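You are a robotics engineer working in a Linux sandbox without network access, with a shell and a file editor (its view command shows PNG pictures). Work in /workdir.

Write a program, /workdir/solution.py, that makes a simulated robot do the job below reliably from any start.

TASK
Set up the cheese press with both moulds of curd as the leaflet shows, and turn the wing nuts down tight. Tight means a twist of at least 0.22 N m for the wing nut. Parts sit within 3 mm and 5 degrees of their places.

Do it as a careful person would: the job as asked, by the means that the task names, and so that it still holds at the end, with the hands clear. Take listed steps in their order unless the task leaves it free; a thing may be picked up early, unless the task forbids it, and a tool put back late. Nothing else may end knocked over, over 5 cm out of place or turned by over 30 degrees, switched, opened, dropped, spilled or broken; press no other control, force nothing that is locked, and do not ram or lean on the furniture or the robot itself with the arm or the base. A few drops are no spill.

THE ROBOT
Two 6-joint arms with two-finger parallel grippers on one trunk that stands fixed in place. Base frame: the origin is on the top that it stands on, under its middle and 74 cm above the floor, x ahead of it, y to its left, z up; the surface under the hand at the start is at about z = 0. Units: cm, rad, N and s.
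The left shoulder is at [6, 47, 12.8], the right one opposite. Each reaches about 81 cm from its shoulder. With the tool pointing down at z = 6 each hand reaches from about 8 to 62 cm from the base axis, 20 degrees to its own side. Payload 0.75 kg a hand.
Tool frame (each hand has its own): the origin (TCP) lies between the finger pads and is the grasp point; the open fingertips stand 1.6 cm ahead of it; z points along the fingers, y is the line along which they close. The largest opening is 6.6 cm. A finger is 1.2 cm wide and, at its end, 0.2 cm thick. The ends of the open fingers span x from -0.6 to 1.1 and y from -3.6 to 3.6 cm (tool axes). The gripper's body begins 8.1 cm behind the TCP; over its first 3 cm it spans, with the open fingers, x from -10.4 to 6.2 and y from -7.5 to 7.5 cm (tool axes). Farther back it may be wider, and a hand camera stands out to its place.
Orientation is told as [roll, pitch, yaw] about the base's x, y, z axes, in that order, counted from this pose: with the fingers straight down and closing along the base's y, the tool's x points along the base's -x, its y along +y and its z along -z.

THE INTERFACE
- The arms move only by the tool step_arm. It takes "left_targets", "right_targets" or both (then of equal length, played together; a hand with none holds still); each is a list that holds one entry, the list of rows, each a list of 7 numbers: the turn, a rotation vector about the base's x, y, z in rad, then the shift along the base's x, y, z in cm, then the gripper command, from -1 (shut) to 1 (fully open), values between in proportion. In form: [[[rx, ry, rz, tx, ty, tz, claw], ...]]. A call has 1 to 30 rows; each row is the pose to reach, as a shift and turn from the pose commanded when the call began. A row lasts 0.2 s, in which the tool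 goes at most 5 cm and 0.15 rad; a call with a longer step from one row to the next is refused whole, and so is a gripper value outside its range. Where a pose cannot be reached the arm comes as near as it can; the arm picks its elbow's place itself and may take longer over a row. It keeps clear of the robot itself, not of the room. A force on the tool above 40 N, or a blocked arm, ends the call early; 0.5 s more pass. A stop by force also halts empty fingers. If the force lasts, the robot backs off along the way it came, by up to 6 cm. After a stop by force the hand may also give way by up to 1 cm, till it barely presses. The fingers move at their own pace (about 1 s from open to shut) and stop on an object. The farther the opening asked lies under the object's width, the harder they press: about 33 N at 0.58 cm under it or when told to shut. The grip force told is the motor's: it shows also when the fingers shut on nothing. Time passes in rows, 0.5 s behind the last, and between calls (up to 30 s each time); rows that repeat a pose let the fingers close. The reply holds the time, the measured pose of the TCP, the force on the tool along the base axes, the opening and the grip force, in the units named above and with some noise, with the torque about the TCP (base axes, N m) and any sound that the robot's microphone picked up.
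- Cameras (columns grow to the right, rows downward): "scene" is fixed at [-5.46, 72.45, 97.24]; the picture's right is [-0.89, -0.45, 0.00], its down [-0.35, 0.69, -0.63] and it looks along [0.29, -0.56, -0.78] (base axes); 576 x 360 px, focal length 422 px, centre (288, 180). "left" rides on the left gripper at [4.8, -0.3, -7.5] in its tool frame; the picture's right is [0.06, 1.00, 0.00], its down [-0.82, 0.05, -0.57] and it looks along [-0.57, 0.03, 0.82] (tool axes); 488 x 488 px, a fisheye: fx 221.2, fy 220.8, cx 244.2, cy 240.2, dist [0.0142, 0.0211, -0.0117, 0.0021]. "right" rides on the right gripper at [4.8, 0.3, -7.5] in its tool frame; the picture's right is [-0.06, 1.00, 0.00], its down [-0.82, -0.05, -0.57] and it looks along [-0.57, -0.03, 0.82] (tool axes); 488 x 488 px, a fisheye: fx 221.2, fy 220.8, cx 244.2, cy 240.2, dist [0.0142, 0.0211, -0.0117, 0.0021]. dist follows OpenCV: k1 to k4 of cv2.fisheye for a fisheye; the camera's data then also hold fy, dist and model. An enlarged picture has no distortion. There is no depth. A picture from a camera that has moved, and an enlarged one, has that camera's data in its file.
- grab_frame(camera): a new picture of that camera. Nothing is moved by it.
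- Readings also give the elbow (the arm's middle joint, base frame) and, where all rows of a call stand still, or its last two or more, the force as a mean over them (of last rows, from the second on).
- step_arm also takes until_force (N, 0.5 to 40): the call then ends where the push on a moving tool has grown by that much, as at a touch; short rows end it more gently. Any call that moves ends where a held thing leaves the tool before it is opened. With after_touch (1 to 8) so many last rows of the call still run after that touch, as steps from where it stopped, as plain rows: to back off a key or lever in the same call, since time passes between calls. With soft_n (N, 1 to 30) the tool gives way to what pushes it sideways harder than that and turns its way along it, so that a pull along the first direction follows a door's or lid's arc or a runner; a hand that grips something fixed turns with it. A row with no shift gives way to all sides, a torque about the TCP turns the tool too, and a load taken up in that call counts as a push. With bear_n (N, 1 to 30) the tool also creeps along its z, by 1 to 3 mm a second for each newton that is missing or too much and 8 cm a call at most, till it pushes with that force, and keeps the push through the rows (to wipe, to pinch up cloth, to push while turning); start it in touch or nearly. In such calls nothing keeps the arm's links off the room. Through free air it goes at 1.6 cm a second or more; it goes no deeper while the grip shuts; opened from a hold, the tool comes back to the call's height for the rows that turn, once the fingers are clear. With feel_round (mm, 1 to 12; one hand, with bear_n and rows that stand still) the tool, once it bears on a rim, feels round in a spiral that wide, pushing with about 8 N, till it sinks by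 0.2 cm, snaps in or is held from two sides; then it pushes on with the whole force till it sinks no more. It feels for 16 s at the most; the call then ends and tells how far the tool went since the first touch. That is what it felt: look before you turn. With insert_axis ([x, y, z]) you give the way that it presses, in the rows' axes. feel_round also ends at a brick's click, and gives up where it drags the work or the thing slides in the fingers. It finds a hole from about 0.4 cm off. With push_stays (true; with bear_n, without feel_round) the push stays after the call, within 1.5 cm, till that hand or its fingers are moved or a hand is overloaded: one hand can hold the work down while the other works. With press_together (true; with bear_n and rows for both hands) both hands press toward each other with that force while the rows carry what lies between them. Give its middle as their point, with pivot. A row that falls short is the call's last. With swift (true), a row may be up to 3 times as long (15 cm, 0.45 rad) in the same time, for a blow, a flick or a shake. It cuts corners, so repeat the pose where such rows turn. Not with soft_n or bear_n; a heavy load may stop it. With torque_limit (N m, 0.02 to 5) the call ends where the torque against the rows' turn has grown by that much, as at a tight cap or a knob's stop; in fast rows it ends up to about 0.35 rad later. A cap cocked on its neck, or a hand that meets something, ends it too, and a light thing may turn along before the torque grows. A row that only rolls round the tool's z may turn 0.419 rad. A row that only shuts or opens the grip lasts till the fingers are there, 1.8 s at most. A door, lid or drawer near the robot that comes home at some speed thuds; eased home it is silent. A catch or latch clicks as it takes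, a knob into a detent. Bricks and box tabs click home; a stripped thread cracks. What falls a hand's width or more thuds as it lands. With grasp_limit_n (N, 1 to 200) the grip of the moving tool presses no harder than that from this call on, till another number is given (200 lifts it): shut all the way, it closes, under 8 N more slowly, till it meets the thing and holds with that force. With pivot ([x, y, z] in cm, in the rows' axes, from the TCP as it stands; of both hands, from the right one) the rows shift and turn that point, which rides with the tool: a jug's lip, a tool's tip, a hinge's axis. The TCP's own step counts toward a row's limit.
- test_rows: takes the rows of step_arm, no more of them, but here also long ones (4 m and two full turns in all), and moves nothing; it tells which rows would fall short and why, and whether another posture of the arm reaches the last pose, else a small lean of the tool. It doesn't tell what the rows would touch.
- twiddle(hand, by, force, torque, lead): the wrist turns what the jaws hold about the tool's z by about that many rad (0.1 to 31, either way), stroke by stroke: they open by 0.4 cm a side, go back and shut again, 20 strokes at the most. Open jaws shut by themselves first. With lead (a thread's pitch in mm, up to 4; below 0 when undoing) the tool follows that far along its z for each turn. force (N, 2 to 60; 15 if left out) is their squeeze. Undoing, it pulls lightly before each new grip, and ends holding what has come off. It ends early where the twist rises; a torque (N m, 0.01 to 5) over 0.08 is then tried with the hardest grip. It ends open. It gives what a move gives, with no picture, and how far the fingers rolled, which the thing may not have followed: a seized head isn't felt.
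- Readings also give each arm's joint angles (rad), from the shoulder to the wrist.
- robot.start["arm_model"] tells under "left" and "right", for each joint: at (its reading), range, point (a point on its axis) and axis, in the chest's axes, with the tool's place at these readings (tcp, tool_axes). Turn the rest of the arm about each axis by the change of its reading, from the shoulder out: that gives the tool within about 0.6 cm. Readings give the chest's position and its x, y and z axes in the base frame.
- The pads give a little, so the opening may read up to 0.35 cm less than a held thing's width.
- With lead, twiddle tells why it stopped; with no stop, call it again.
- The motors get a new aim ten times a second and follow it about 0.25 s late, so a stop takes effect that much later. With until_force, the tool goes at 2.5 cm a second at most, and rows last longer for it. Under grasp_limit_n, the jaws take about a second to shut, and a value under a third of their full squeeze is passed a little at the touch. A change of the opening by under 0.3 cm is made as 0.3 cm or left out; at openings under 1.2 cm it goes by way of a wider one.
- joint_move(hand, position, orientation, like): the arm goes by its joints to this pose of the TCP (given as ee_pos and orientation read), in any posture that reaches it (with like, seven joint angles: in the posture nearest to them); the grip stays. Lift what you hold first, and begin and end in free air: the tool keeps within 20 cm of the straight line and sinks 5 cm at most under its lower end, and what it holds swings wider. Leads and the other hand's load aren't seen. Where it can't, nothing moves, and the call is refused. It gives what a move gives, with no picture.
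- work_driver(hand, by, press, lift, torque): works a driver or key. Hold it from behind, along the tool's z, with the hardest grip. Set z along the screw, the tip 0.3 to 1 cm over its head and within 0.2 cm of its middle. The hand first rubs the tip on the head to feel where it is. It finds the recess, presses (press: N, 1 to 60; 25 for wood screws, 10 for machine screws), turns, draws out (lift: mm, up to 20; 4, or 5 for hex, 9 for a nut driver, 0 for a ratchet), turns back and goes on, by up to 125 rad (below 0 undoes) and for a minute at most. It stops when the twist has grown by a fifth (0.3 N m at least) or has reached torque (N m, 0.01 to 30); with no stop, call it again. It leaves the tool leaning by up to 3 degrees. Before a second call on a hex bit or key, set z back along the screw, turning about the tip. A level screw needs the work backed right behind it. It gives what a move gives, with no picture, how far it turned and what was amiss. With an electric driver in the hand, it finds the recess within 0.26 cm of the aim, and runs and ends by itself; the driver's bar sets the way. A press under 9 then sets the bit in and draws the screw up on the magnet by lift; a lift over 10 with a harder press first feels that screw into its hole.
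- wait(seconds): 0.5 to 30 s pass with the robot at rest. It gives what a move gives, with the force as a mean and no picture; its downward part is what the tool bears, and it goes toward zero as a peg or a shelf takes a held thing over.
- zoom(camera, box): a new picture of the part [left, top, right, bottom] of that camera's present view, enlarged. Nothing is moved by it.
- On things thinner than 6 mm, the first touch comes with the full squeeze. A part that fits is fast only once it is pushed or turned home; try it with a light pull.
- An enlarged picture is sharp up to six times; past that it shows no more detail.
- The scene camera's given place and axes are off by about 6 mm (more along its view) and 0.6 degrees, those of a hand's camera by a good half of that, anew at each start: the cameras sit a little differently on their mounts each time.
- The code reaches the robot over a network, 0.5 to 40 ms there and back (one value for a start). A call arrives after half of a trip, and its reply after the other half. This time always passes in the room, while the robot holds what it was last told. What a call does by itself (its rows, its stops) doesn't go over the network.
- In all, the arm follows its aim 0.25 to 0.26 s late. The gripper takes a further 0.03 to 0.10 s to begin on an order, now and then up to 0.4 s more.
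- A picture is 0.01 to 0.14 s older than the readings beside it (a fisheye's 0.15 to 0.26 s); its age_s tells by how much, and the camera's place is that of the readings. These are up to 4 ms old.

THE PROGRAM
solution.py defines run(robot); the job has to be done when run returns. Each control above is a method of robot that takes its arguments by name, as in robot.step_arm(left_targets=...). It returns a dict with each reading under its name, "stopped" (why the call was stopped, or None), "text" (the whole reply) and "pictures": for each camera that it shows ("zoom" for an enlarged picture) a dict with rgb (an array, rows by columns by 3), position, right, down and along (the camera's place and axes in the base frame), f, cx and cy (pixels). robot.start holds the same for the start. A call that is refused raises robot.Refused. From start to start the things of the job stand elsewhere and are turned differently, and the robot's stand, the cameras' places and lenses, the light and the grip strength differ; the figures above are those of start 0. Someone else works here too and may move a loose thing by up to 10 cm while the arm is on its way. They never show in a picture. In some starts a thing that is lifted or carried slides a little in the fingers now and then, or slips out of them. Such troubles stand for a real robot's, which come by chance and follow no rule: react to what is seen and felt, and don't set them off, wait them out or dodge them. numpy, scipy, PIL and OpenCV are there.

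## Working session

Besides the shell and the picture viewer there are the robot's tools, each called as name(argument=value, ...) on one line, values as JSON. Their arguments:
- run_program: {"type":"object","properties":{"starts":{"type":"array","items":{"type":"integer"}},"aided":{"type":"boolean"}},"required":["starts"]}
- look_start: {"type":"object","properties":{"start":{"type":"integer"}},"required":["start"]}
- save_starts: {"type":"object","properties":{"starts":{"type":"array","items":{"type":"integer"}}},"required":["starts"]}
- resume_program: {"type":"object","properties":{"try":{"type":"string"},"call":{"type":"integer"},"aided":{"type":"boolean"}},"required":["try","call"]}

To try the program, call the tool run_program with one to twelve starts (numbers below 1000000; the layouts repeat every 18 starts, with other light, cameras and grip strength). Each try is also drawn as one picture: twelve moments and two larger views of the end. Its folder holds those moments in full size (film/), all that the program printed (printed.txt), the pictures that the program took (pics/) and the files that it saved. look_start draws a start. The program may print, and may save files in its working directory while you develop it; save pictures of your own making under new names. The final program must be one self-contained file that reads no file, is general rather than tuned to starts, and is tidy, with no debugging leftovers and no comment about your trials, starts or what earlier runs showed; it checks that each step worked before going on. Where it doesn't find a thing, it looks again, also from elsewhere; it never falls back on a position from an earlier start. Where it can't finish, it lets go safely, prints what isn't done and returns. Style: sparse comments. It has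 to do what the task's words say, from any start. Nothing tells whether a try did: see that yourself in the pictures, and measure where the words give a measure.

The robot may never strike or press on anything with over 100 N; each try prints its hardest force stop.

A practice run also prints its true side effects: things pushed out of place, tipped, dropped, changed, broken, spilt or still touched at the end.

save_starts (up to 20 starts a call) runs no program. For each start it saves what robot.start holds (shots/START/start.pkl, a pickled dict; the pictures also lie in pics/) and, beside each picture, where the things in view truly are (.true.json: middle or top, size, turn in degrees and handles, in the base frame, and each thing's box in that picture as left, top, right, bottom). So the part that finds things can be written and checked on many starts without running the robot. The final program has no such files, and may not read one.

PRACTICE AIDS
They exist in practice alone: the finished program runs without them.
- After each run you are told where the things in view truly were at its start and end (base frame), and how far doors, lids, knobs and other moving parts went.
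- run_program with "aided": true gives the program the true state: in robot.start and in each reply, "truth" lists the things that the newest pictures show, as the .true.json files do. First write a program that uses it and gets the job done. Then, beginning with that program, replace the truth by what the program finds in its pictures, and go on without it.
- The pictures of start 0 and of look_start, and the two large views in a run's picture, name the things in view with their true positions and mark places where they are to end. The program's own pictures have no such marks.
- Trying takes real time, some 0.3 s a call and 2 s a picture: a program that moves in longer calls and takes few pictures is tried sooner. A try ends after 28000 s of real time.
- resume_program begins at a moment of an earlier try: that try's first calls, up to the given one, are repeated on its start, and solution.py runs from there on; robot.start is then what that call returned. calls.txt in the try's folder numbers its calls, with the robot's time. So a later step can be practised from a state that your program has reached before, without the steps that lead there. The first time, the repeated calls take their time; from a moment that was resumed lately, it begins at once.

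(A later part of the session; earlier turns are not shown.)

```bash
cd /workdir && ls && wc -l src/*.py dev/*.py && cat src/a_base.py src/b_shapes.py
```

```text
build.sh
dev
mont.py
ortho.py
pics
plot.py
runs
shots
solution.py
src
start0
tmp
   136 src/a_base.py
   199 src/b_shapes.py
   135 src/c_vision.py
   270 src/d_arm.py
   152 src/e_find.py
   198 src/f_plan.py
   180 src/g_bench.py
   356 src/h_job.py
     4 dev/blob.py
    77 dev/c1.py
    59 dev/c2.py
    23 dev/c3.py
    21 dev/c4.py
    62 dev/c5.py
    34 dev/c6.py
    57 dev/cal1.py
    41 dev/cal2.py
    10 dev/cal3.py
    35 dev/cal4.py
    24 dev/cal5.py
    12 dev/calls.py
    69 dev/core0.py
   106 dev/debug.py
     6 dev/ed.py
     8 dev/fake.py
    28 dev/geo1.py
    11 dev/main.py
    63 dev/off.py
    14 dev/slips.py
     2 dev/state.py
    53 dev/t1.py
    24 dev/t10.py
    14 dev/t11.py
    12 dev/t12.py
    12 dev/t13.py
    16 dev/t14.py
     9 dev/t15.py
    42 dev/t16.py
    11 dev/t17.py
    38 dev/t18.py
    26 dev/t19.py
    15 dev/t2.py
    50 dev/t20.py
    34 dev/t3.py
    12 dev/t4.py
    31 dev/t5.py
    51 dev/t6.py
    10 dev/t7.py
    10 dev/t8.py
    14 dev/t9.py
    23 dev/x1.py
    31 dev/x2.py
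    34 dev/x3.py
    22 dev/x_kin.py
    44 dev/x_lib.py
  3030 total
"""Assemble the cheese press with two arms, guided by the hand cameras."""
import collections
import functools
import itertools

import cv2
import numpy as np
from scipy.spatial import ConvexHull
from scipy.spatial.transform import Rotation

inv, norm, rad = np.linalg.inv, np.linalg.norm, np.radians
UP = np.array([0.0, 0.0, 1.0])


class Trouble(Exception):
    """A step did not work; it may be tried again."""


# ---------------------------------------------------------------- poses

def turn(v):
    return Rotation.from_rotvec(v).as_matrix()


def frame(p=(0, 0, 0), v=(0, 0, 0)):
    T = np.eye(4)
    T[:3, :3], T[:3, 3] = turn(v), p
    return T


def flat(x, y, z=0.0, yaw=0.0):
    return frame((x, y, z), (0, 0, yaw))


def apply(T, P):
    return np.asarray(P) @ T[:3, :3].T + T[:3, 3]


def nudged(T, d):
    """T turned about its own origin by d[:3] and shifted by d[3:], in base axes."""
    N = T.copy()
    N[:3, :3] = turn(d[:3]) @ T[:3, :3]
    N[:3, 3] += d[3:]
    return N


def shifted(T, d):
    return nudged(T, np.r_[0, 0, 0, d])


def gap(A, B):
    """The nudge that takes B to A."""
    return np.r_[Rotation.from_matrix(A[:3, :3] @ B[:3, :3].T).as_rotvec(), A[:3, 3] - B[:3, 3]]


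def yaw_of(T):
    return np.arctan2(T[1, 0], T[0, 0])


def tilt_of(T):
    return np.arccos(np.clip(T[2, 2], -1, 1))


def wrap(a, period=2 * np.pi):
    return (a + period / 2) % period - period / 2


def hand_pose(p, yaw, lean=0.0):
    """Fingers down, turned by yaw and leaning about their closing line, away from the camera."""
    return frame(p, (0, 0, yaw)) @ frame(v=(0, np.pi - lean, 0))


def jacobian(f, n, h=1e-5):
    f0 = f(np.zeros(n))
    return f0, np.stack([(f(h * e) - f0) / h for e in np.eye(n)], -1)


class Chain:
    """Kinematics of one arm."""
    JOINTS = [0, 1, 3, 4, 5, 6]

    def __init__(self, model, chest):
        self.chest = frame(chest)
        self.at, self.range, self.points, axes = (
            np.array(model[k], float)[self.JOINTS] for k in ("at", "range", "point", "axis"))
        self.axes = axes / norm(axes, axis=1, keepdims=True)
        self.tool = frame(model["tcp"], Rotation.from_matrix(np.array(model["tool_axes"]).T).as_rotvec())
        self.shoulder = apply(self.chest, self.points[1])

    def links(self, q):
        """The tool's pose, and each joint's axis and a point on it."""
        T, axes, points = self.chest, [], []
        for R, w, p in zip(turn(self.axes * (q - self.at)[:, None]), self.axes, self.points):
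            axes.append(T[:3, :3] @ w)
            points.append(apply(T, p))
            step = np.eye(4)
            step[:3, :3], step[:3, 3] = R, p - R @ p
            T = T @ step
        return T @ self.tool, np.array(axes), np.array(points)

    def pose(self, q):
        return self.links(q)[0]

    def motion(self, q):
        T, axes, points = self.links(q)
        return T, np.r_[axes.T, np.cross(axes, T[:3, 3] - points).T]

    def refine(self, T, q):
        for _ in range(14):
            A, J = self.motion(q)
            d = gap(T, A)
            if norm(d) < 1e-4:
                return q
            step = np.linalg.lstsq(J, d, rcond=1e-5)[0]
            q = q + step * min(1, 0.5 / np.abs(step).max())
        return None

    def solve(self, T):
        """Joint angles for T with the elbow up and the wrist unflipped, or None."""
        wrist = apply(T, apply(inv(self.tool), self.points[4])) - self.shoulder
        upper, fore = (norm(self.points[b] - self.points[a]) for a, b in ((1, 2), (2, 4)))
        span = norm(wrist)
        if span > 0.995 * (upper + fore):
            return None
        bend = np.arccos(np.clip((span ** 2 - upper ** 2 - fore ** 2) / (2 * upper * fore), -1, 1))
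        bearing = np.arctan2(wrist[1], wrist[0])
        raised = np.arctan2(norm(wrist[:2]), wrist[2]) - bend / 2
        roll = wrap(np.arctan2(-T[0, 1], T[1, 1]) - bearing)
        q = np.array([bearing * np.sign(self.axes[0, 2]), raised, bend, 0, np.pi - raised - bend, 0])
        q[4] -= np.arcsin(np.clip(T[:2, 2] @ wrist[:2] / norm(wrist[:2]), -1, 1))
        q[5] = roll * np.sign(self.axes[5] @ -self.tool[:3, 2])
        q = self.refine(T, q)
        return q if q is not None and q[2] > 0 else None

    def within(self, q, margin=0.06):
        return bool(np.all(q > self.range[:, 0] + margin) and np.all(q < self.range[:, 1] - margin))


# ---------------------------------------------------------------- shapes

class Solid:
    """A convex body."""

    def __init__(self, corners):
        self.corners = np.array(corners, float)
        self.planes = np.unique(ConvexHull(self.corners).equations.round(5), axis=0)
        self.middle = (self.corners.min(0) + self.corners.max(0)) / 2
        self.radius = norm(self.corners - self.middle, axis=1).max()

    def outside(self, P):
        """About how far each point lies outside."""
        return (P @ self.planes[:, :3].T + self.planes[:, 3]).max(-1)

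    def maybe_hides(self, eye, P):
        rays = P - eye
        return norm(np.cross(rays, self.middle - eye), axis=1) < (self.radius + 0.5) * norm(rays, axis=1)

    def hides(self, eye, P, grow):
        a = self.planes[:, :3] @ eye + self.planes[:, 3] - grow
        b = P @ self.planes[:, :3].T + self.planes[:, 3] - grow
        t = a / np.where(np.abs(a - b) < 1e-9, 1e-9, a - b)
        enter = np.where(b < a, t, 0).max(1).clip(0)
        leave = np.where(b < a, 1, t).min(1).clip(None, 1)
        return enter < leave

    def shell(self, pitch):
        """Points spread over the surface."""
        low, high = self.corners.min(0), self.corners.max(0)
        P = grid(*(np.linspace(a, b, int((b - a) / pitch) + 2) for a, b in zip(low, high)))
        for _ in range(3):
            out = P @ self.planes[:, :3].T + self.planes[:, 3]
            P = P - out.max(1).clip(0)[:, None] * self.planes[out.argmax(1), :3]
        return P[self.outside(P) > -0.3]


def grid(*ranges):
    return np.stack(np.meshgrid(*ranges, indexing="ij"), -1).reshape(-1, len(ranges)).astype(float)


def block(x, y, z):
    """A box; a single number stands for a span to both sides."""
    return Solid(grid(*((-s, s) if np.isscalar(s) else s for s in (x, y, z))))


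def drum(r, z0, z1, at=(0, 0), top=None):
    a = np.arange(20) * np.pi / 10
    return Solid([(at[0] + s * np.cos(t), at[1] + s * np.sin(t), z) for t in a for s, z in ((r, z0), (top or r, z1))])


def line(a, b, n):
    """Points on an edge. Each has its direction, whether hue alone tells it, and the side from which it shows."""
    a, b = np.array(a, float), np.array(b, float)
    t = (np.arange(n)[:, None] + 0.75) / (n + 0.5)
    return np.c_[a + t * (b - a), np.tile((b - a) / norm(b - a), (n, 1)), np.zeros((n, 2))]


def circle(r, z, n, at=(0, 0)):
    a = (np.arange(n) + 0.5) * 2 * np.pi / n
    return np.c_[at[0] + r * np.cos(a), at[1] + r * np.sin(a), np.full(n, z), -np.sin(a), np.cos(a), np.zeros((n, 3))]


def oblong(x, y, z, nx, ny, corner=0.2):
    return np.vstack([line((s * (corner - x), -s * y, z), (s * (x - corner), -s * y, z), nx) for s in (1, -1)]
                     + [line((s * x, s * (corner - y), z), (s * x, s * (y - corner), z), ny) for s in (1, -1)])


def by_hue(loop):
    return loop + np.eye(8)[6]


def from_outside(loop):
    return loop + np.eye(8)[7]


def from_inside(loop):
    return loop - np.eye(8)[7]


class Shape:
    """What is known of a thing: its edges, solid bulk and round sides, and points that show its colour."""

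    def __init__(self, name, edges, solids, sides=(), skin=None, colour=None, period=None, height=0, rocks=0.0):
        self.name, self.edges, self.solids, self.sides = name, np.vstack(edges), solids, sides
        self.skin = None if skin is None else skin[:, :3]
        self.colour, self.period, self.rocks = colour, period, rocks
        self.shell = np.vstack([s.shell(max(0.6, s.radius / 14)) for s in solids] or [self.edges[:, :3]])
        self.radius, self.height = norm(self.shell[:, :2], axis=1).max(), max(height, self.shell[:, 2].max())
        self.middle = UP * self.height / 2

    def outline(self, eye):
        """The edge points that can be seen from eye, in the thing's own frame."""
        E = self.edges
        parts = [E[E[:, 7] * np.sum(np.cross(E[:, 3:6], UP) * (eye - E[:, :3]), 1) >= 0]]
        for at, r, z0, z1, n in self.sides:
            d = eye[:2] - at
            if norm(d) > r * 1.2:
                for a in np.arctan2(d[1], d[0]) + np.arccos(r / norm(d)) * np.array([1, -1]):
                    x, y = at[0] + r * np.cos(a), at[1] + r * np.sin(a)
                    parts.append(line((x, y, z0), (x, y, z1), n))
        E = np.vstack(parts)
        for solid in self.solids:
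            E = E[~solid.hides(eye, E[:, :3], -0.025)]
        return E


AXIS = (0.0, 0.0)
RODS, RINGS = ((10.8, 0.0), (-10.8, 0.0)), ((3.9, 0.0), (-3.9, 0.0))
BASE_TOP, SHOULDER, ROD_TIP = 2.38, 14.3, 16.12

PRESS = Shape(
    "press",
    [oblong(13, 7, BASE_TOP, 32, 18), oblong(13, 7, 0, 16, 8), oblong(8.68, 5.18, BASE_TOP, 16, 9)]
    + [circle(0.3, ROD_TIP, 12, at) for at in RODS] + [circle(0.4, ROD_TIP - 0.23, 8, at) for at in RODS],
    [block(13, 7, (0, BASE_TOP))] + [drum(0.59, BASE_TOP, SHOULDER, at) for at in RODS]
    + [drum(0.39, SHOULDER, ROD_TIP - 0.23, at) for at in RODS]
    + [drum(0.39, ROD_TIP - 0.23, ROD_TIP, at, 0.3) for at in RODS],
    [(at, 0.6, 4.5, SHOULDER - 0.3, 14) for at in RODS] + [(at, 0.4, SHOULDER + 0.4, ROD_TIP - 0.3, 4) for at in RODS],
    oblong(12, 6, BASE_TOP, 12, 6), "wood", np.pi)

PAN = Shape(
    "whey pan",
    [by_hue(oblong(8.43, 4.93, 0.25, 30, 24, 0.8)), by_hue(from_inside(oblong(8.5, 5, 2.1, 36, 28, 0.8)))]
    + [loop for at in RINGS for loop in (
        circle(3.085, 0.8, 24, at), circle(3.32, 0.8, 36, at), from_outside(circle(3.35, 0.3, 30, at)),
        from_inside(circle(2.98, 0.3, 36, at)), from_outside(circle(2.99, 0.7, 36, at)))],
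    [block(8.48, (s * 4.72, s * 4.98), (0.3, 2.1)) for s in (1, -1)]
    + [block((s * 8.22, s * 8.48), 4.98, (0.3, 2.1)) for s in (1, -1)] + [block(8.42, 4.92, (0, 0.28))],
    (), np.vstack([oblong(8.15, 4.65, 1.5, 8, 5), oblong(8.55, 5.05, 1.5, 8, 5)]), "blue", np.pi, height=2.4)

MOULD = Shape(
    "mould", [circle(2.89, 5.13, 40), circle(2.6, 5.13, 28), circle(2.9, 0.08, 32)], [drum(2.88, 0.05, 5.13)],
    [(AXIS, 2.9, 0.5, 4.7, 8)], circle(0.9, 5.13, 10), "curd", rocks=0.35)

FOLLOWER = Shape(
    "follower", [circle(2.5, 1.12, 40), circle(1.39, 3.87, 28), circle(2.5, 0.03, 32)],
    [drum(2.5, 0, 1.12), drum(1.39, 1.12, 3.87)], [(AXIS, 1.39, 1.5, 3.6, 6)],
    np.vstack([circle(0.8, 3.87, 8), circle(2, 1.12, 12)]), "wood", rocks=0.65)

BAR = Shape(
    "bar", [oblong(12.98, 1.79, 1.96, 36, 7), oblong(12.98, 1.79, 0.05, 20, 4)] + [circle(0.68, 1.94, 12, at) for at in RODS],
    [block(12.98, 1.79, (0, 1.96))], (), oblong(9, 0.9, 1.96, 10, 1), "wood", np.pi)

SPRING = Shape(
    "spring", [circle(1.07, 2.66, 28), circle(0.685, 2.66, 16), circle(1.07, 0.3, 20)], [drum(1.07, 0.3, 2.66)],
    [(AXIS, 1.07, 0.5, 2.45, 8)], np.vstack([circle(0.87, 2.66, 8), circle(1.08, 1.5, 16)]), "red", rocks=0.2)

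COLLAR = Shape(
    "collar", [circle(1.275, 0.97, 32), circle(0.46, 0.97, 14), circle(1.275, 0.02, 24)], [drum(1.275, 0, 0.97)],
    [(AXIS, 1.275, 0, 0.97, 2)], np.vstack([circle(0.87, 0.97, 8), circle(1.28, 0.5, 16)]), "brass", rocks=0.7)

WING = ((0.79, 1.24), (1.17, 2.45), (1.9, 2.45), (2.16, 2.12), (2.16, 0.9), (0.92, 0.27))
NUT = Shape(
    "wing nut",
    [circle(0.92, 1.24, 22), circle(0.425, 1.24, 16), circle(0.92, 0.03, 14)]
    + [line((s * a[0], y, a[1]), (s * b[0], y, b[1]), n) for s in (1, -1) for y in (0.215, -0.215)
       for a, b, n in zip(WING, WING[1:], (3, 3, 1, 2, 2))],
    [drum(0.92, 0, 1.24)] + [Solid([(s * x, y, z) for x, z in WING for y in (0.215, -0.215)]) for s in (1, -1)],
    [(AXIS, 0.92, 0, 1.24, 2)], circle(0.68, 1.24, 10), "grey", np.pi, rocks=0.4)


def on_card(u, v):
    return u, -9.65 + v * 0.451, v * 0.892


CARD = Shape(
    "leaflet",
    [line(on_card(-21, v), on_card(21, v), n) for v, n in ((0, 30), (14, 12), (29.7, 30))]
    + [line(on_card(s * u, 0.8), on_card(s * u, v), n) for s in (1, -1)
       for u, v, n in ((4.05, 26.6, 7), (12.15, 26.6, 7), (21, 29.7, 24))],
    [Solid([(x, y, z) for x in (21, -21) for y, z in ((-9.65, 0), (3.75, 26.5), (9.65, 0))])])

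FINGERTIP = 1.66
RAIL = block((-2.3, 2.7), 7.5, (-10.6, -8))
HAND = [RAIL, Solid([(x, s * y, z) for x, y in ((2.7, 7.5), (4.6, 4)) for s in (1, -1) for z in (-10.6, -8.8)]),
        block((2.7, 6.2), 1.6, (-10, -7.7)), block((-10.5, -2.3), 2.6, (-14.6, -9.6)), drum(4.5, -24, -10.6)]


@functools.lru_cache(64)
def fingers(width):
    """The two fingers in the tool's frame."""
    sections = ((FINGERTIP, -0.25, 0.85, 0.2), (-1, -0.8, 1.45, 1.25), (-5, -2, 2.5, 3.0), (-8, -2, 2.5, 3.4))
    return [Solid([(x, side * (width / 2 + y), z) for z, *xs, thick in sections for x in xs for y in (0, thick)])
            for side in (1, -1)]


OPEN_HAND = np.vstack([solid.shell(1.5) for solid in HAND[:4] + fingers(6.6)])


def finger_outline(width):
    y, edges = width / 2, []
    for s in (1, -1):
        edges += [line((0.82, s * y, FINGERTIP), (-0.2, s * y, FINGERTIP), 10),
                  line((-0.2, s * y, FINGERTIP), (-0.78, s * y, -2), 16),
                  line((0.82, s * (y + 0.07), FINGERTIP), (1.37, s * (y + 1.19), -1), 12)]
    return Shape("fingers", edges, [])
```

```bash
cd /workdir && cat src/d_arm.py
```

```text
# ---------------------------------------------------------------- arms

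SHOULDER_JOINT, ROLL_JOINT = np.eye(6)[[1, 5]]


class Arm:
    """One arm, in true coordinates: the readings corrected by the errors that calibration finds."""
    # Joint zeros, tilt and shift of the arm's base, turn and shift of the camera on its mount.
    ERRORS = np.r_[rad([2, 1.5, 1.5, 3.5, 2.5, 2]), rad([0.6] * 2), [0.6] * 3, rad([0.4] * 3), [0.35] * 3]
    JERK = np.array([1.6, 0, 3.2, 1.8, 2.1, 1.6]) * 1e-3

    def __init__(self, rig, side):
        self.rig, self.side, self.sign = rig, side, 1 if side == "left" else -1
        self.chain = Chain(rig.reply["arm_model"][side], rig.reply["chest position"])
        self.errors = np.zeros(len(self.ERRORS))
        self.slack, self.strain, self.claw = np.zeros(6), np.zeros(6), 1.0
        self.load = self.grasp = self.hold = self.stopped = None
        self.read()
        self.aimed = self.q
        self.eye = inv(self.chain.pose(self.q)) @ Picture(rig.reply["pictures"][side]).told

    def read(self):
        told = {key[len(self.side) + 1:]: v for key, v in self.rig.reply.items() if key.startswith(self.side + "_")}
        tool = frame(told["ee_pos"], Rotation.from_euler("xyz", told["orientation"]).as_rotvec()) @ frame(v=(0, np.pi, 0))
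        angles = np.array(told["joint angles"])[Chain.JOINTS]
        pose, J = self.chain.motion(angles)
        weights = 1 / np.r_[[0.001] * 3, [0.007] * 3]
        J, miss = J * weights[:, None], gap(tool, pose) * weights
        self.q = angles + np.linalg.solve(J.T @ J + np.eye(6) / 0.0008 ** 2, J.T @ miss)
        self.width, self.force, self.torque = told["grip_width"], np.array(told["wrist_force"]), np.array(told["torque"])

    def footing(self, errors):
        return frame(self.chain.shoulder + errors[8:11], (*errors[6:8], 0)) @ frame(-self.chain.shoulder)

    def tool(self, q, errors=None):
        errors = self.errors if errors is None else errors
        return self.footing(errors) @ self.chain.pose(q + errors[:6])

    def camera(self, q, errors=None):
        errors = self.errors if errors is None else errors
        return self.tool(q, errors) @ self.eye @ frame(errors[14:], errors[11:14])

    @property
    def pose(self):
        return self.tool(self.q)

    @property
    def holds(self):
        return self.width > 0.1

    @property
    def play(self):
        """How far friction lets each joint trail its aim."""
        return np.array([4.5, 4 + 0.17 * norm(self.pose[:2, 3] - self.chain.shoulder[:2]), 8, 2, 2.6, 4.5]) * 1e-3

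    def off_base(self, T):
        """How far the hand keeps from the zone round the arm's foot that the robot will not enter."""
        P = apply(T, OPEN_HAND)
        return np.hypot(norm(P[:, :2] - self.chain.shoulder[:2], axis=1), 3 * (P[:, 2] - 7.5).clip(0)).min() - 11.2

    def solve(self, T, near=None, margin=0.06):
        """The readings at which the tool truly has pose T, or None."""
        T = inv(self.footing(self.errors)) @ T
        q = self.chain.solve(T) if near is None else self.chain.refine(T, near + self.errors[:6])
        if q is None:
            return None
        q = q - self.errors[:6]
        return q if self.chain.within(q, margin) and min(q[2], q[2] + self.errors[2]) > 0.2 + 2 * margin else None

    def call(self, name, turned=0.0, **options):
        """Work one of the robot's controls; turned is the change of the joints' aims. False if it was stopped."""
        try:
            before, self.rig.reply = self.q, getattr(self.rig.robot, name)(**options)
        except self.rig.robot.Refused as refusal:
            raise Trouble(f"the robot refused a move: {refusal}") from None
        for arm in self.rig.arms:
            arm.read()
        self.stopped, self.aimed = self.rig.reply["stopped"], self.aimed + turned
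        behind = self.slack + turned - (self.q - before)
        self.slack = np.clip(behind, -self.play, self.play)
        self.strain = self.strain + behind - self.slack
        if self.stopped:
            self.aimed, self.slack, self.strain = self.q, self.play * (0, 1, 1, 0, 0, 0), np.zeros(6)
        return not self.stopped

    def wake(self):
        """Command the pose that is read, so that the joints' aims are known."""
        self.aimed, self.slack = self.q, self.play * (0, 1, 1, 0, 0, 0)
        self.call("joint_move", hand=self.side, **{name: list(self.rig.reply[f"{self.side}_{key}"]) for name, key in (
            ("position", "ee_pos"), ("orientation", "orientation"), ("like", "joint angles"))})

    def aim(self, turns, **options):
        """Send the joints' aims through these changes, a row each."""
        base = self.chain.pose(self.aimed)
        rows = [[*map(float, gap(self.chain.pose(self.aimed + d), base)), self.claw] for d in turns]
        return self.call("step_arm", turns[-1], **{self.side + "_targets": [rows]}, **options)

    def follow(self, path, speed=3.6, **options):
        """Go through the joint angles of path, leading each joint by its friction. False if stopped."""
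        knots = np.vstack([self.q, path])
        poses = [self.chain.pose(q) for q in knots]
        steps = np.array([gap(b, a) for a, b in zip(poses, poses[1:])])
        length = np.r_[0, np.cumsum(np.maximum(norm(steps[:, 3:], axis=1) / speed, norm(steps[:, :3], axis=1) / 0.105) + 1e-6)]
        n = int(np.ceil(length[-1]))
        marks = np.linspace(0, 1, n + 1) if n < 4 else np.cumsum(np.r_[0, 0.5, np.ones(n - 1), 0.5]) / n
        qs = np.column_stack([np.interp(marks * length[-1], length, column) for column in knots.T])
        for first in range(1, len(qs), 28):
            lead, turns = self.slack, []
            for before, q in zip(qs[first - 1:], qs[first:first + 28]):
                lead = np.clip(lead + 6 * (q - before), -self.play, self.play)
                turns.append(q + lead - self.q - self.slack)
            if not self.aim(turns + turns[-1:] * (first + 28 >= len(qs)), **options):
                return False
        return True

    def straight(self, goal, start=None):
        """Joint angles along the straight line to goal, or None."""
        q = self.q if start is None else start
        begin, path = self.tool(q), []
        way = gap(goal, begin)
        for t in np.linspace(0, 1, int(max(norm(way[3:]) / 1.5, norm(way[:3]) / 0.1)) + 2)[1:]:
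            q = self.solve(nudged(begin, t * way), q, 0.01)
            if q is None:
                return None
            path.append(q)

    def move(self, goal, **options):
        path = self.straight(goal)
        if path is None:
            raise Trouble("a pose is out of reach")
        return self.follow(path, **options)

    def leverage(self, q):
        """How far the tool sinks for a turn of the shoulder."""
        return -self.chain.motion(q + self.errors[:6])[1][5, 1]

    def sink(self, depth):
        """Lower the tool by the shoulder alone, which keeps it from jerking sideways."""
        return self.follow([self.q + SHOULDER_JOINT * depth / self.leverage(self.q)], speed=0.3)

    def poise(self, goal, height):
        """Go to where the shoulder alone has that far to lower the tool to goal."""
        q = self.solve(goal, self.q, 0.0)
        if q is None:
            raise Trouble("a pose is out of reach")
        self.move(self.tool(q - SHOULDER_JOINT * height / self.leverage(q)), speed=0.6)

    def settle(self, goal, within, point=(0, 0, 0), spin=0.02, tries=8):
        """Set the other joints so that the shoulder alone can lower a point of the tool to its place."""
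        offset, scale = frame(point), np.r_[0.008, 0.008, spin, [within] * 3]
        for _ in range(tries):
            here = self.pose @ offset
            miss = gap(goal @ offset, here) / scale
            J = jacobian(lambda d: gap(self.tool(self.q + d) @ offset, here), 6)[1] / scale[:, None]
            options = []
            for used in itertools.product((0, 1), repeat=5):
                A = J * np.insert(used, 1, 1)
                step = np.linalg.solve(A.T @ A + np.eye(6) * 300, A.T @ miss)
                options.append((np.sum((miss - J @ step) ** 2) + np.sum((A * self.JERK) ** 2), step * (1 - SHOULDER_JOINT)))
            step = min(options, key=lambda option: option[0])[1]
            say("  settle", options[0][0], miss * scale, step * 1e3)  #D
            if options[0][0] < 2 or not step.any():
                return
            self.follow([self.q + step])

    def roll(self, angle, step=0.14, **options):
        """Turn the last joint alone; a positive angle is clockwise from behind. False if stopped."""
        n = int(abs(angle) / step) + 1
        for first in range(0, n, 29):
            turns = [ROLL_JOINT * angle * (k + 1) / n for k in range(min(29, n - first))]
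            if not self.aim(turns + turns[-1:], **options):
                return False
        return True

    def height_over(self, goal):
        return self.pose[2, 3] - goal[2, 3]

    def relax(self):
        """Take back what the aims have run ahead of the joints."""
        self.aim([-self.strain - self.slack] * 2)
        self.strain, self.slack = np.zeros(6), np.zeros(6)

    def rise(self, height):
        goal = shifted(self.pose, UP * height)
        for _ in range(3):
            if self.height_over(goal) < -0.4:
                self.move(goal, speed=1.5)

    def grip(self, width, limit=None):
        self.claw = float(np.clip(width / 3.3 - 1, -1, 1))
        self.aim([np.zeros(6)] * 3, **({"grasp_limit_n": limit} if limit else {}))

    def look(self, at=None, span=None):
        """A picture of the hand's camera, or an enlarged one of span cm round a point."""
        if at is None:
            data = self.rig.robot.grab_frame(camera=self.side)["pictures"][self.side]
        else:
            lens = self.rig.lenses[self.side]
            lens.pose = self.camera(self.q)
            half, size = np.clip(span * lens.scale(at) / 2, 41, 115), np.array(lens.rgb.shape[1::-1])
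            middle = np.clip(lens.project(at), half, size - half)
            box = [*map(float, middle - half), *map(float, middle + half)]
            data = self.rig.robot.zoom(camera=self.side, box=box)["pictures"]["zoom"]
        picture = Picture(data)
        picture.arm, picture.width = self, self.width
        picture.q = self.chain.refine(picture.told @ inv(self.eye), self.q)
        if picture.q is None:
            picture.q = self.q
        return self.locate(picture)

    def look_at(self, shape, pose):
        near = 2 * shape.radius * self.rig.lenses[self.side].focal[0] / norm(pose[:3, 3] - self.camera(self.q)[:3, 3]) > 230
        return self.look() if near and shape.radius > 4 else self.look(apply(pose, shape.middle), 2 * shape.radius + 2)

    def locate(self, picture):
        picture.pose, picture.tool = self.camera(picture.q), self.tool(picture.q)
        picture.blockers = [(picture.tool, fingers(round(picture.width, 1)) + [RAIL])]
        return picture


class Rig:
    """The robot, and the fit of both arms' errors and the press's place to all that the cameras saw."""

    def __init__(self, robot):
        self.robot, self.reply = robot, robot.start
        self.lenses = {side: Picture(robot.start["pictures"][side]) for side in ("left", "right")}
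        self.arms = [Arm(self, side) for side in self.lenses]
        self.spread = np.r_[Arm.ERRORS, Arm.ERRORS, 30, 30, 1]
        self.guess, self.state = np.zeros(len(self.spread)), np.zeros(len(self.spread))
        self.cov, self.sightings = np.diag(self.spread ** 2), []

    @property
    def press(self):
        return flat(*self.state[-3:-1], 0, self.state[-1])

    def assume(self, pose):
        self.guess[-3:] = self.state[-3:] = pose[0, 3], pose[1, 3], yaw_of(pose)

    def share(self, arm):
        n = len(Arm.ERRORS)
        return np.r_[np.arange(n) + n * self.arms.index(arm), -3, -2, -1]

    def expect(self, arm, q, thing, x):
        """Where the press or the fingers should stand as the camera sees it."""
        pose = flat(*x[-3:-1], 0, x[-1]) if thing is PRESS else arm.tool(q, x[:-3])
        return inv(arm.camera(q, x[:-3])) @ pose

    def note(self, picture, thing, pose, cov):
        self.sightings.append(dict(arm=picture.arm, q=picture.q, thing=thing, camera=picture.pose, pose=pose, at=None,
                                   white=np.linalg.cholesky(inv(cov + spread_of(0.04, 0.02))).T))
        for _ in range(4):
            A, b = np.diag(self.spread ** -2.0), (self.guess - self.state) / self.spread ** 2
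            for s in self.sightings:
                part = self.share(s["arm"])
                x = self.state[part]
                if s["at"] is None or np.abs((x - s["at"]) / self.spread[part]).max() > 0.25:
                    s["at"] = x
                    s["miss"], s["J"] = jacobian(lambda d: s["white"] @ gap(
                        s["pose"], s["camera"] @ self.expect(s["arm"], s["q"], s["thing"], x + d)), len(x))
                miss = s["miss"] + s["J"] @ (x - s["at"])
                weight = 1 / (1 + miss @ miss / 40) if s is not self.sightings[-1] or _ else 1
                A[np.ix_(part, part)] += weight * s["J"].T @ s["J"]
                b[part] -= weight * s["J"].T @ miss
            self.cov = inv(A)
            self.state = self.state + self.cov @ b
        for arm in self.arms:
            arm.errors = self.state[self.share(arm)[:-3]]
```

```bash
cd /workdir && cat src/f_plan.py
```

```text
# ---------------------------------------------------------------- planning

# Height of the fingertips on the part, its width there, the spare opening, the squeeze, and where and how it is taken.
Grip = collections.namedtuple("Grip", "tip width spare force y yaw", defaults=(0, 0))
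BY_WINGS = Grip(0.8, 4.32, 1.4, 30, 0, np.pi / 2)
GRIPS = {PAN: [Grip(1.0, 0.28, 1.8, 30, 4.84, yaw) for yaw in (0, np.pi)], MOULD: [Grip(3.1, 5.8, 0.8, 20)],
         FOLLOWER: [Grip(2.5, 2.8, 1.8, 30)], BAR: [Grip(0.45, 3.6, 2.0, 40)], SPRING: [Grip(1.2, 2.15, 1.8, 20)],
         COLLAR: [Grip(0.2, 2.55, 1.8, 30)],
         NUT: [BY_WINGS] + [Grip(0.25, 1.84, 1.6, 30, 0, yaw) for yaw in (0, 0.5, -0.5)]}
RELEASE, LOOK = 0.9, 3.5
# A part's place: on what (None for the table), where on that, and how high above it the part begins to engage
# and to be guided.
Seat = collections.namedtuple("Seat", "base place entry neck", defaults=(0, 0))
Plan = collections.namedtuple("Plan", "cost arm grip hold take", defaults=[None] * 4)


def hold_of(shape, grip, lean):
    """The part's pose in the tool's frame."""
    pad = frame((0 if grip is BY_WINGS else 0.25, 0, FINGERTIP - 0.5))
    height = grip.tip + 0.5 * (abs(np.cos(lean)) + abs(np.sin(lean)))
    return pad @ inv(hand_pose((0, grip.y, height), grip.yaw, lean))


def lowest(pose, solids):
    return min(apply(pose, solid.corners)[:, 2].min() for solid in solids)


def depth_round(shape, pose, tool, width):
    """How far the fingers reach down past the part's top."""
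    return apply(pose, shape.shell)[:, 2].max() - lowest(tool, fingers(round(width, 1)))


def screwed(shape, seat):
    return shape is NUT and seat.base is PRESS


def as_set(shape, hold, seat):
    """The hold to aim by. A nut is set on with the hand upright; on the table a part may rock the last bit by itself."""
    lean = np.pi - tilt_of(hold)
    spare = lean if screwed(shape, seat) else min(shape.rocks, lean - rad(30)) if seat.base is None else 0
    if spare <= 1e-3:
        return hold
    axis = np.cross(hold[:3, 2], -UP)
    level = nudged(hold, np.r_[spare * axis / norm(axis), 0, 0, 0])
    return level if screwed(shape, seat) else level @ frame(UP * lowest(inv(level) @ hold, shape.solids))


class Space:
    """The things that a hand has to keep clear of."""

    def __init__(self, things):
        self.clouds = [apply(pose, shape.shell) for pose, shape in things]
        self.points = np.vstack(self.clouds)
        self.owner = np.repeat(np.arange(len(things)), [len(c) for c in self.clouds])

    def room(self, tool, width, load=None):
        """The distance of each thing, and of the table, from the hand and what it holds."""
        near = norm(self.points - apply(tool, (0, 0, -5)), axis=1) < 22
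        P, room = apply(inv(tool), self.points[near]), np.full(len(self.clouds) + 1, 9.0)
        distances = [s.outside(P) - 0.5 for s in HAND] + [s.outside(P) for s in fingers(round(min(width, 6.6), 1))]
        room[-1] = lowest(tool, HAND) - 0.7
        if load is not None:
            distances += [s.outside(apply(inv(load[1]), P)) for s in load[0].solids]
            room[-1] = min(room[-1], lowest(tool @ load[1], load[0].solids))
        np.minimum.at(room, self.owner[near], np.min(distances, 0))
        return room

    def free_places(self, shape):
        """Poses at which the part could stand on the table, each with the free margin round it."""
        P = np.unique(self.points[self.points[:, 2] < 12, :2].round(), axis=0)
        half = np.abs(shape.shell[:, :2]).max(0) if shape.radius > 4 else np.zeros(2)
        yaws = np.arange(0, 3.1, np.pi / (8 if half.any() else 2)) if shape.period else [0]
        for x, y, yaw in grid(range(9, 47, 3), range(-33, 34, 3), yaws):
            local = (P - (x, y)) @ turn(UP * yaw)[:2, :2]
            margin = norm((np.abs(local) - half).clip(0), axis=1).min() - shape.radius * (shape.radius < 4)
            if margin > 1.5 and x - abs(turn(UP * yaw)[0, :2]) @ half > 3:
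                yield flat(x, y, 0, yaw), margin


def raised(arm, q, height):
    """Joint angles from q up to a height, drawing in where the arm is too short."""
    path, T = [q], arm.tool(q)
    while T[2, 3] < height - 0.01:
        T = shifted(T, UP * min(2, height - T[2, 3]))
        inward = (arm.chain.shoulder - T[:3, 3]) * (1, 1, 0)
        for _ in range(6):
            q = arm.solve(T, path[-1], 0.02)
            if q is not None:
                break
            T = shifted(T, inward / norm(inward) * np.sign(norm(inward) - 30))
        else:
            return None
        path.append(q)


def route(arm, goal, space):
    """Legs of joint angles that rise, swing over and sink to the goal, as low as is safe."""
    load = arm.load and (arm.load.shape, arm.hold)
    ends = [arm.pose, arm.tool(goal)]
    allowed = [np.minimum(room - 0.1, 0.7 * room - 0.1) for room in (space.room(T, arm.width, load) for T in ends)]
    floor = min(T[2, 3] for T in ends)

    def safe(q):
        T = arm.tool(q)
        away = [norm(T[:2, 3] - E[:2, 3]) for E in ends]
        needed = np.minimum(2.2, np.min([a + 0.4 * d for a, d in zip(allowed, away)], 0))
        return (T[2, 3] > min(floor, 9) - 0.5 and (arm.off_base(T) > 0 or min(away) < 1)
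                and np.all(space.room(T, arm.width, load) > needed))

    def detours(start, end, height):
        yield []
        side = [arm.solve(shifted(arm.tool(q), 11 * turn(UP * angle)[:, 0]), q)
                for q in (end, start) for angle in np.arange(8) * np.pi / 4]
        yield from sorted(([q] for q in side if q is not None), key=lambda via: norm(via[0] - start) + norm(via[0] - end))
        home = arm.solve(hand_pose((24, arm.sign * 28, max(height, floor)), 0))
        if home is not None:
            yield [np.r_[home[:5], start[5]], np.r_[home[:5], end[5]]]
            yield [home]

    for winding, height in itertools.product((False, True), np.r_[0, np.arange(floor + 3, 36, 3)]):
        up, down = raised(arm, arm.q, height), raised(arm, goal, height)
        if up is None or down is None or not all(map(safe, [*up[1:], *down[1:]])):
            continue
        low_with_load = load and height < floor + 10
        for vias in detours(up[-1], down[-1], height) if winding or low_with_load else [[]]:
            stops = [up[-1], *vias, down[-1]]
            legs = [np.linspace(a, b, int(np.abs(b - a) @ (30, 30, 20, 12, 12, 7)) + 2)[1:] for a, b in zip(stops, stops[1:])]
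            if all(safe(q) for start in (2, 0, 1, 3) for leg in legs for q in leg[start::4]):
                return [leg for leg in (up[1:], *legs, down[-2::-1]) if len(leg)]
    raise Trouble("there is no free way for the hand")


def stance(arm, space, pose, period, hold, width, rise, shunned, roll=0.0):
    """The cost and tool pose of the best way to stand at a part's pose, with room to rise from there."""
    options = []
    for yaw in np.arange(0, 6.2, period or np.pi / 12):
        T = pose @ flat(0, 0, 0, yaw) @ inv(hold)
        if T[2, 2] > -0.5 or abs(T[2, 1]) > 0.45 or arm.off_base(T) < 0.5:
            continue
        top = arm.solve(shifted(T, UP * rise), margin=0.09)
        q = None if top is None else arm.solve(T, top, 0.09)
        if q is not None and min(q[2], top[2]) > 0.5:
            cost = ((np.pi - tilt_of(T)) / 0.35) ** 2 + (T[2, 1] / 0.15) ** 2 + 0.05 * (q[5] - roll) ** 2 + q[3] ** 2
            cost += 0.15 / (min(q[2], top[2]) - 0.2) ** 2 + 0.5 / arm.off_base(T) ** 2
            cost += sum(4 for other, S in shunned if other is arm and norm(gap(T, S) * (4, 4, 4, 1, 1, 1)) < 2.5)
            options.append((cost, T))
    best = (np.inf, None)
    for cost, T in sorted(options, key=lambda option: option[0]):
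        if cost < best[0]:
            room = np.min([space.room(shifted(T, UP * z), width) for z in np.linspace(0, rise, 4)], 0)
            cost += np.sum((0.8 / (room + 0.1)) ** 2) if room.min() > 0.12 else np.inf
            best = min(best, (cost, T), key=lambda option: option[0])
    return best


def takings(arms, space, shape, pose, shunned, leans=(0, 10, -10, 20, -20, 30, -30, 40)):
    """The ways to take a part, the best first."""
    plans = []
    if tilt_of(pose) > 0.5:
        leans = [side * (np.degrees(tilt_of(pose)) - lean) for side in (1, -1) for lean in (0, 15, 30, 38, 46, 54)]
    for arm, grip, lean in itertools.product(arms, GRIPS[shape], leans):
        hold, width = hold_of(shape, grip, rad(lean)), grip.width + grip.spare
        cost, T = stance(arm, space, pose, shape.period, hold, width, shape.height - grip.tip + LOOK - 1, shunned)
        if T is not None:
            take = shifted(T, UP * max(0, 0.15 - lowest(T, fingers(round(width, 1)))))
            plans.append(Plan(cost + (shape is NUT and grip is not BY_WINGS), arm, grip, inv(take) @ T @ hold, take))
    return sorted(plans, key=lambda p: p.cost)


def giving(arm, space, shape, grip, hold, seat, place, shunned):
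    """The cost and tool pose of the best way to put a held part in a seat."""
    if screwed(shape, seat) and (grip is not BY_WINGS or tilt_of(hold) < rad(173) or norm(hold[:2, 3]) > 0.3):
        return np.inf, None
    return stance(arm, space, place, None if screwed(shape, seat) else shape.period, as_set(shape, hold, seat),
                  grip.width + RELEASE, seat.entry + LOOK, shunned, -2.4 * screwed(shape, seat))


def cheapest(plans, space, shape, seat, place, shunned, limit=np.inf):
    """The best of these ways to take a part, counting what it costs to put it in the seat."""
    best = Plan(limit)
    for p in plans:
        if p.cost < best.cost:
            cost = p.cost + giving(p.arm, space, shape, p.grip, p.hold, seat, place, shunned)[0]
            best = min(best, p._replace(cost=cost), key=lambda option: option.cost)
    return best


def handy(places, arms, *points):
    """The free places, ordered by how well they suit these arms and lie on the way between the points."""
    def cost(place):
        pose, margin = place
        reaches = [norm(pose[:2, 3] - arm.chain.shoulder[:2]) for arm in arms]
        return (sum(max(0, r - 44) ** 2 / 60 + max(0, 26 - r) ** 2 / 16 for r in reaches) + 8 / margin ** 2
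                + 0.03 * sum(norm(pose[:2, 3] - point[:2]) for point in points))
    return [pose for pose, _ in sorted(places, key=cost)]
```

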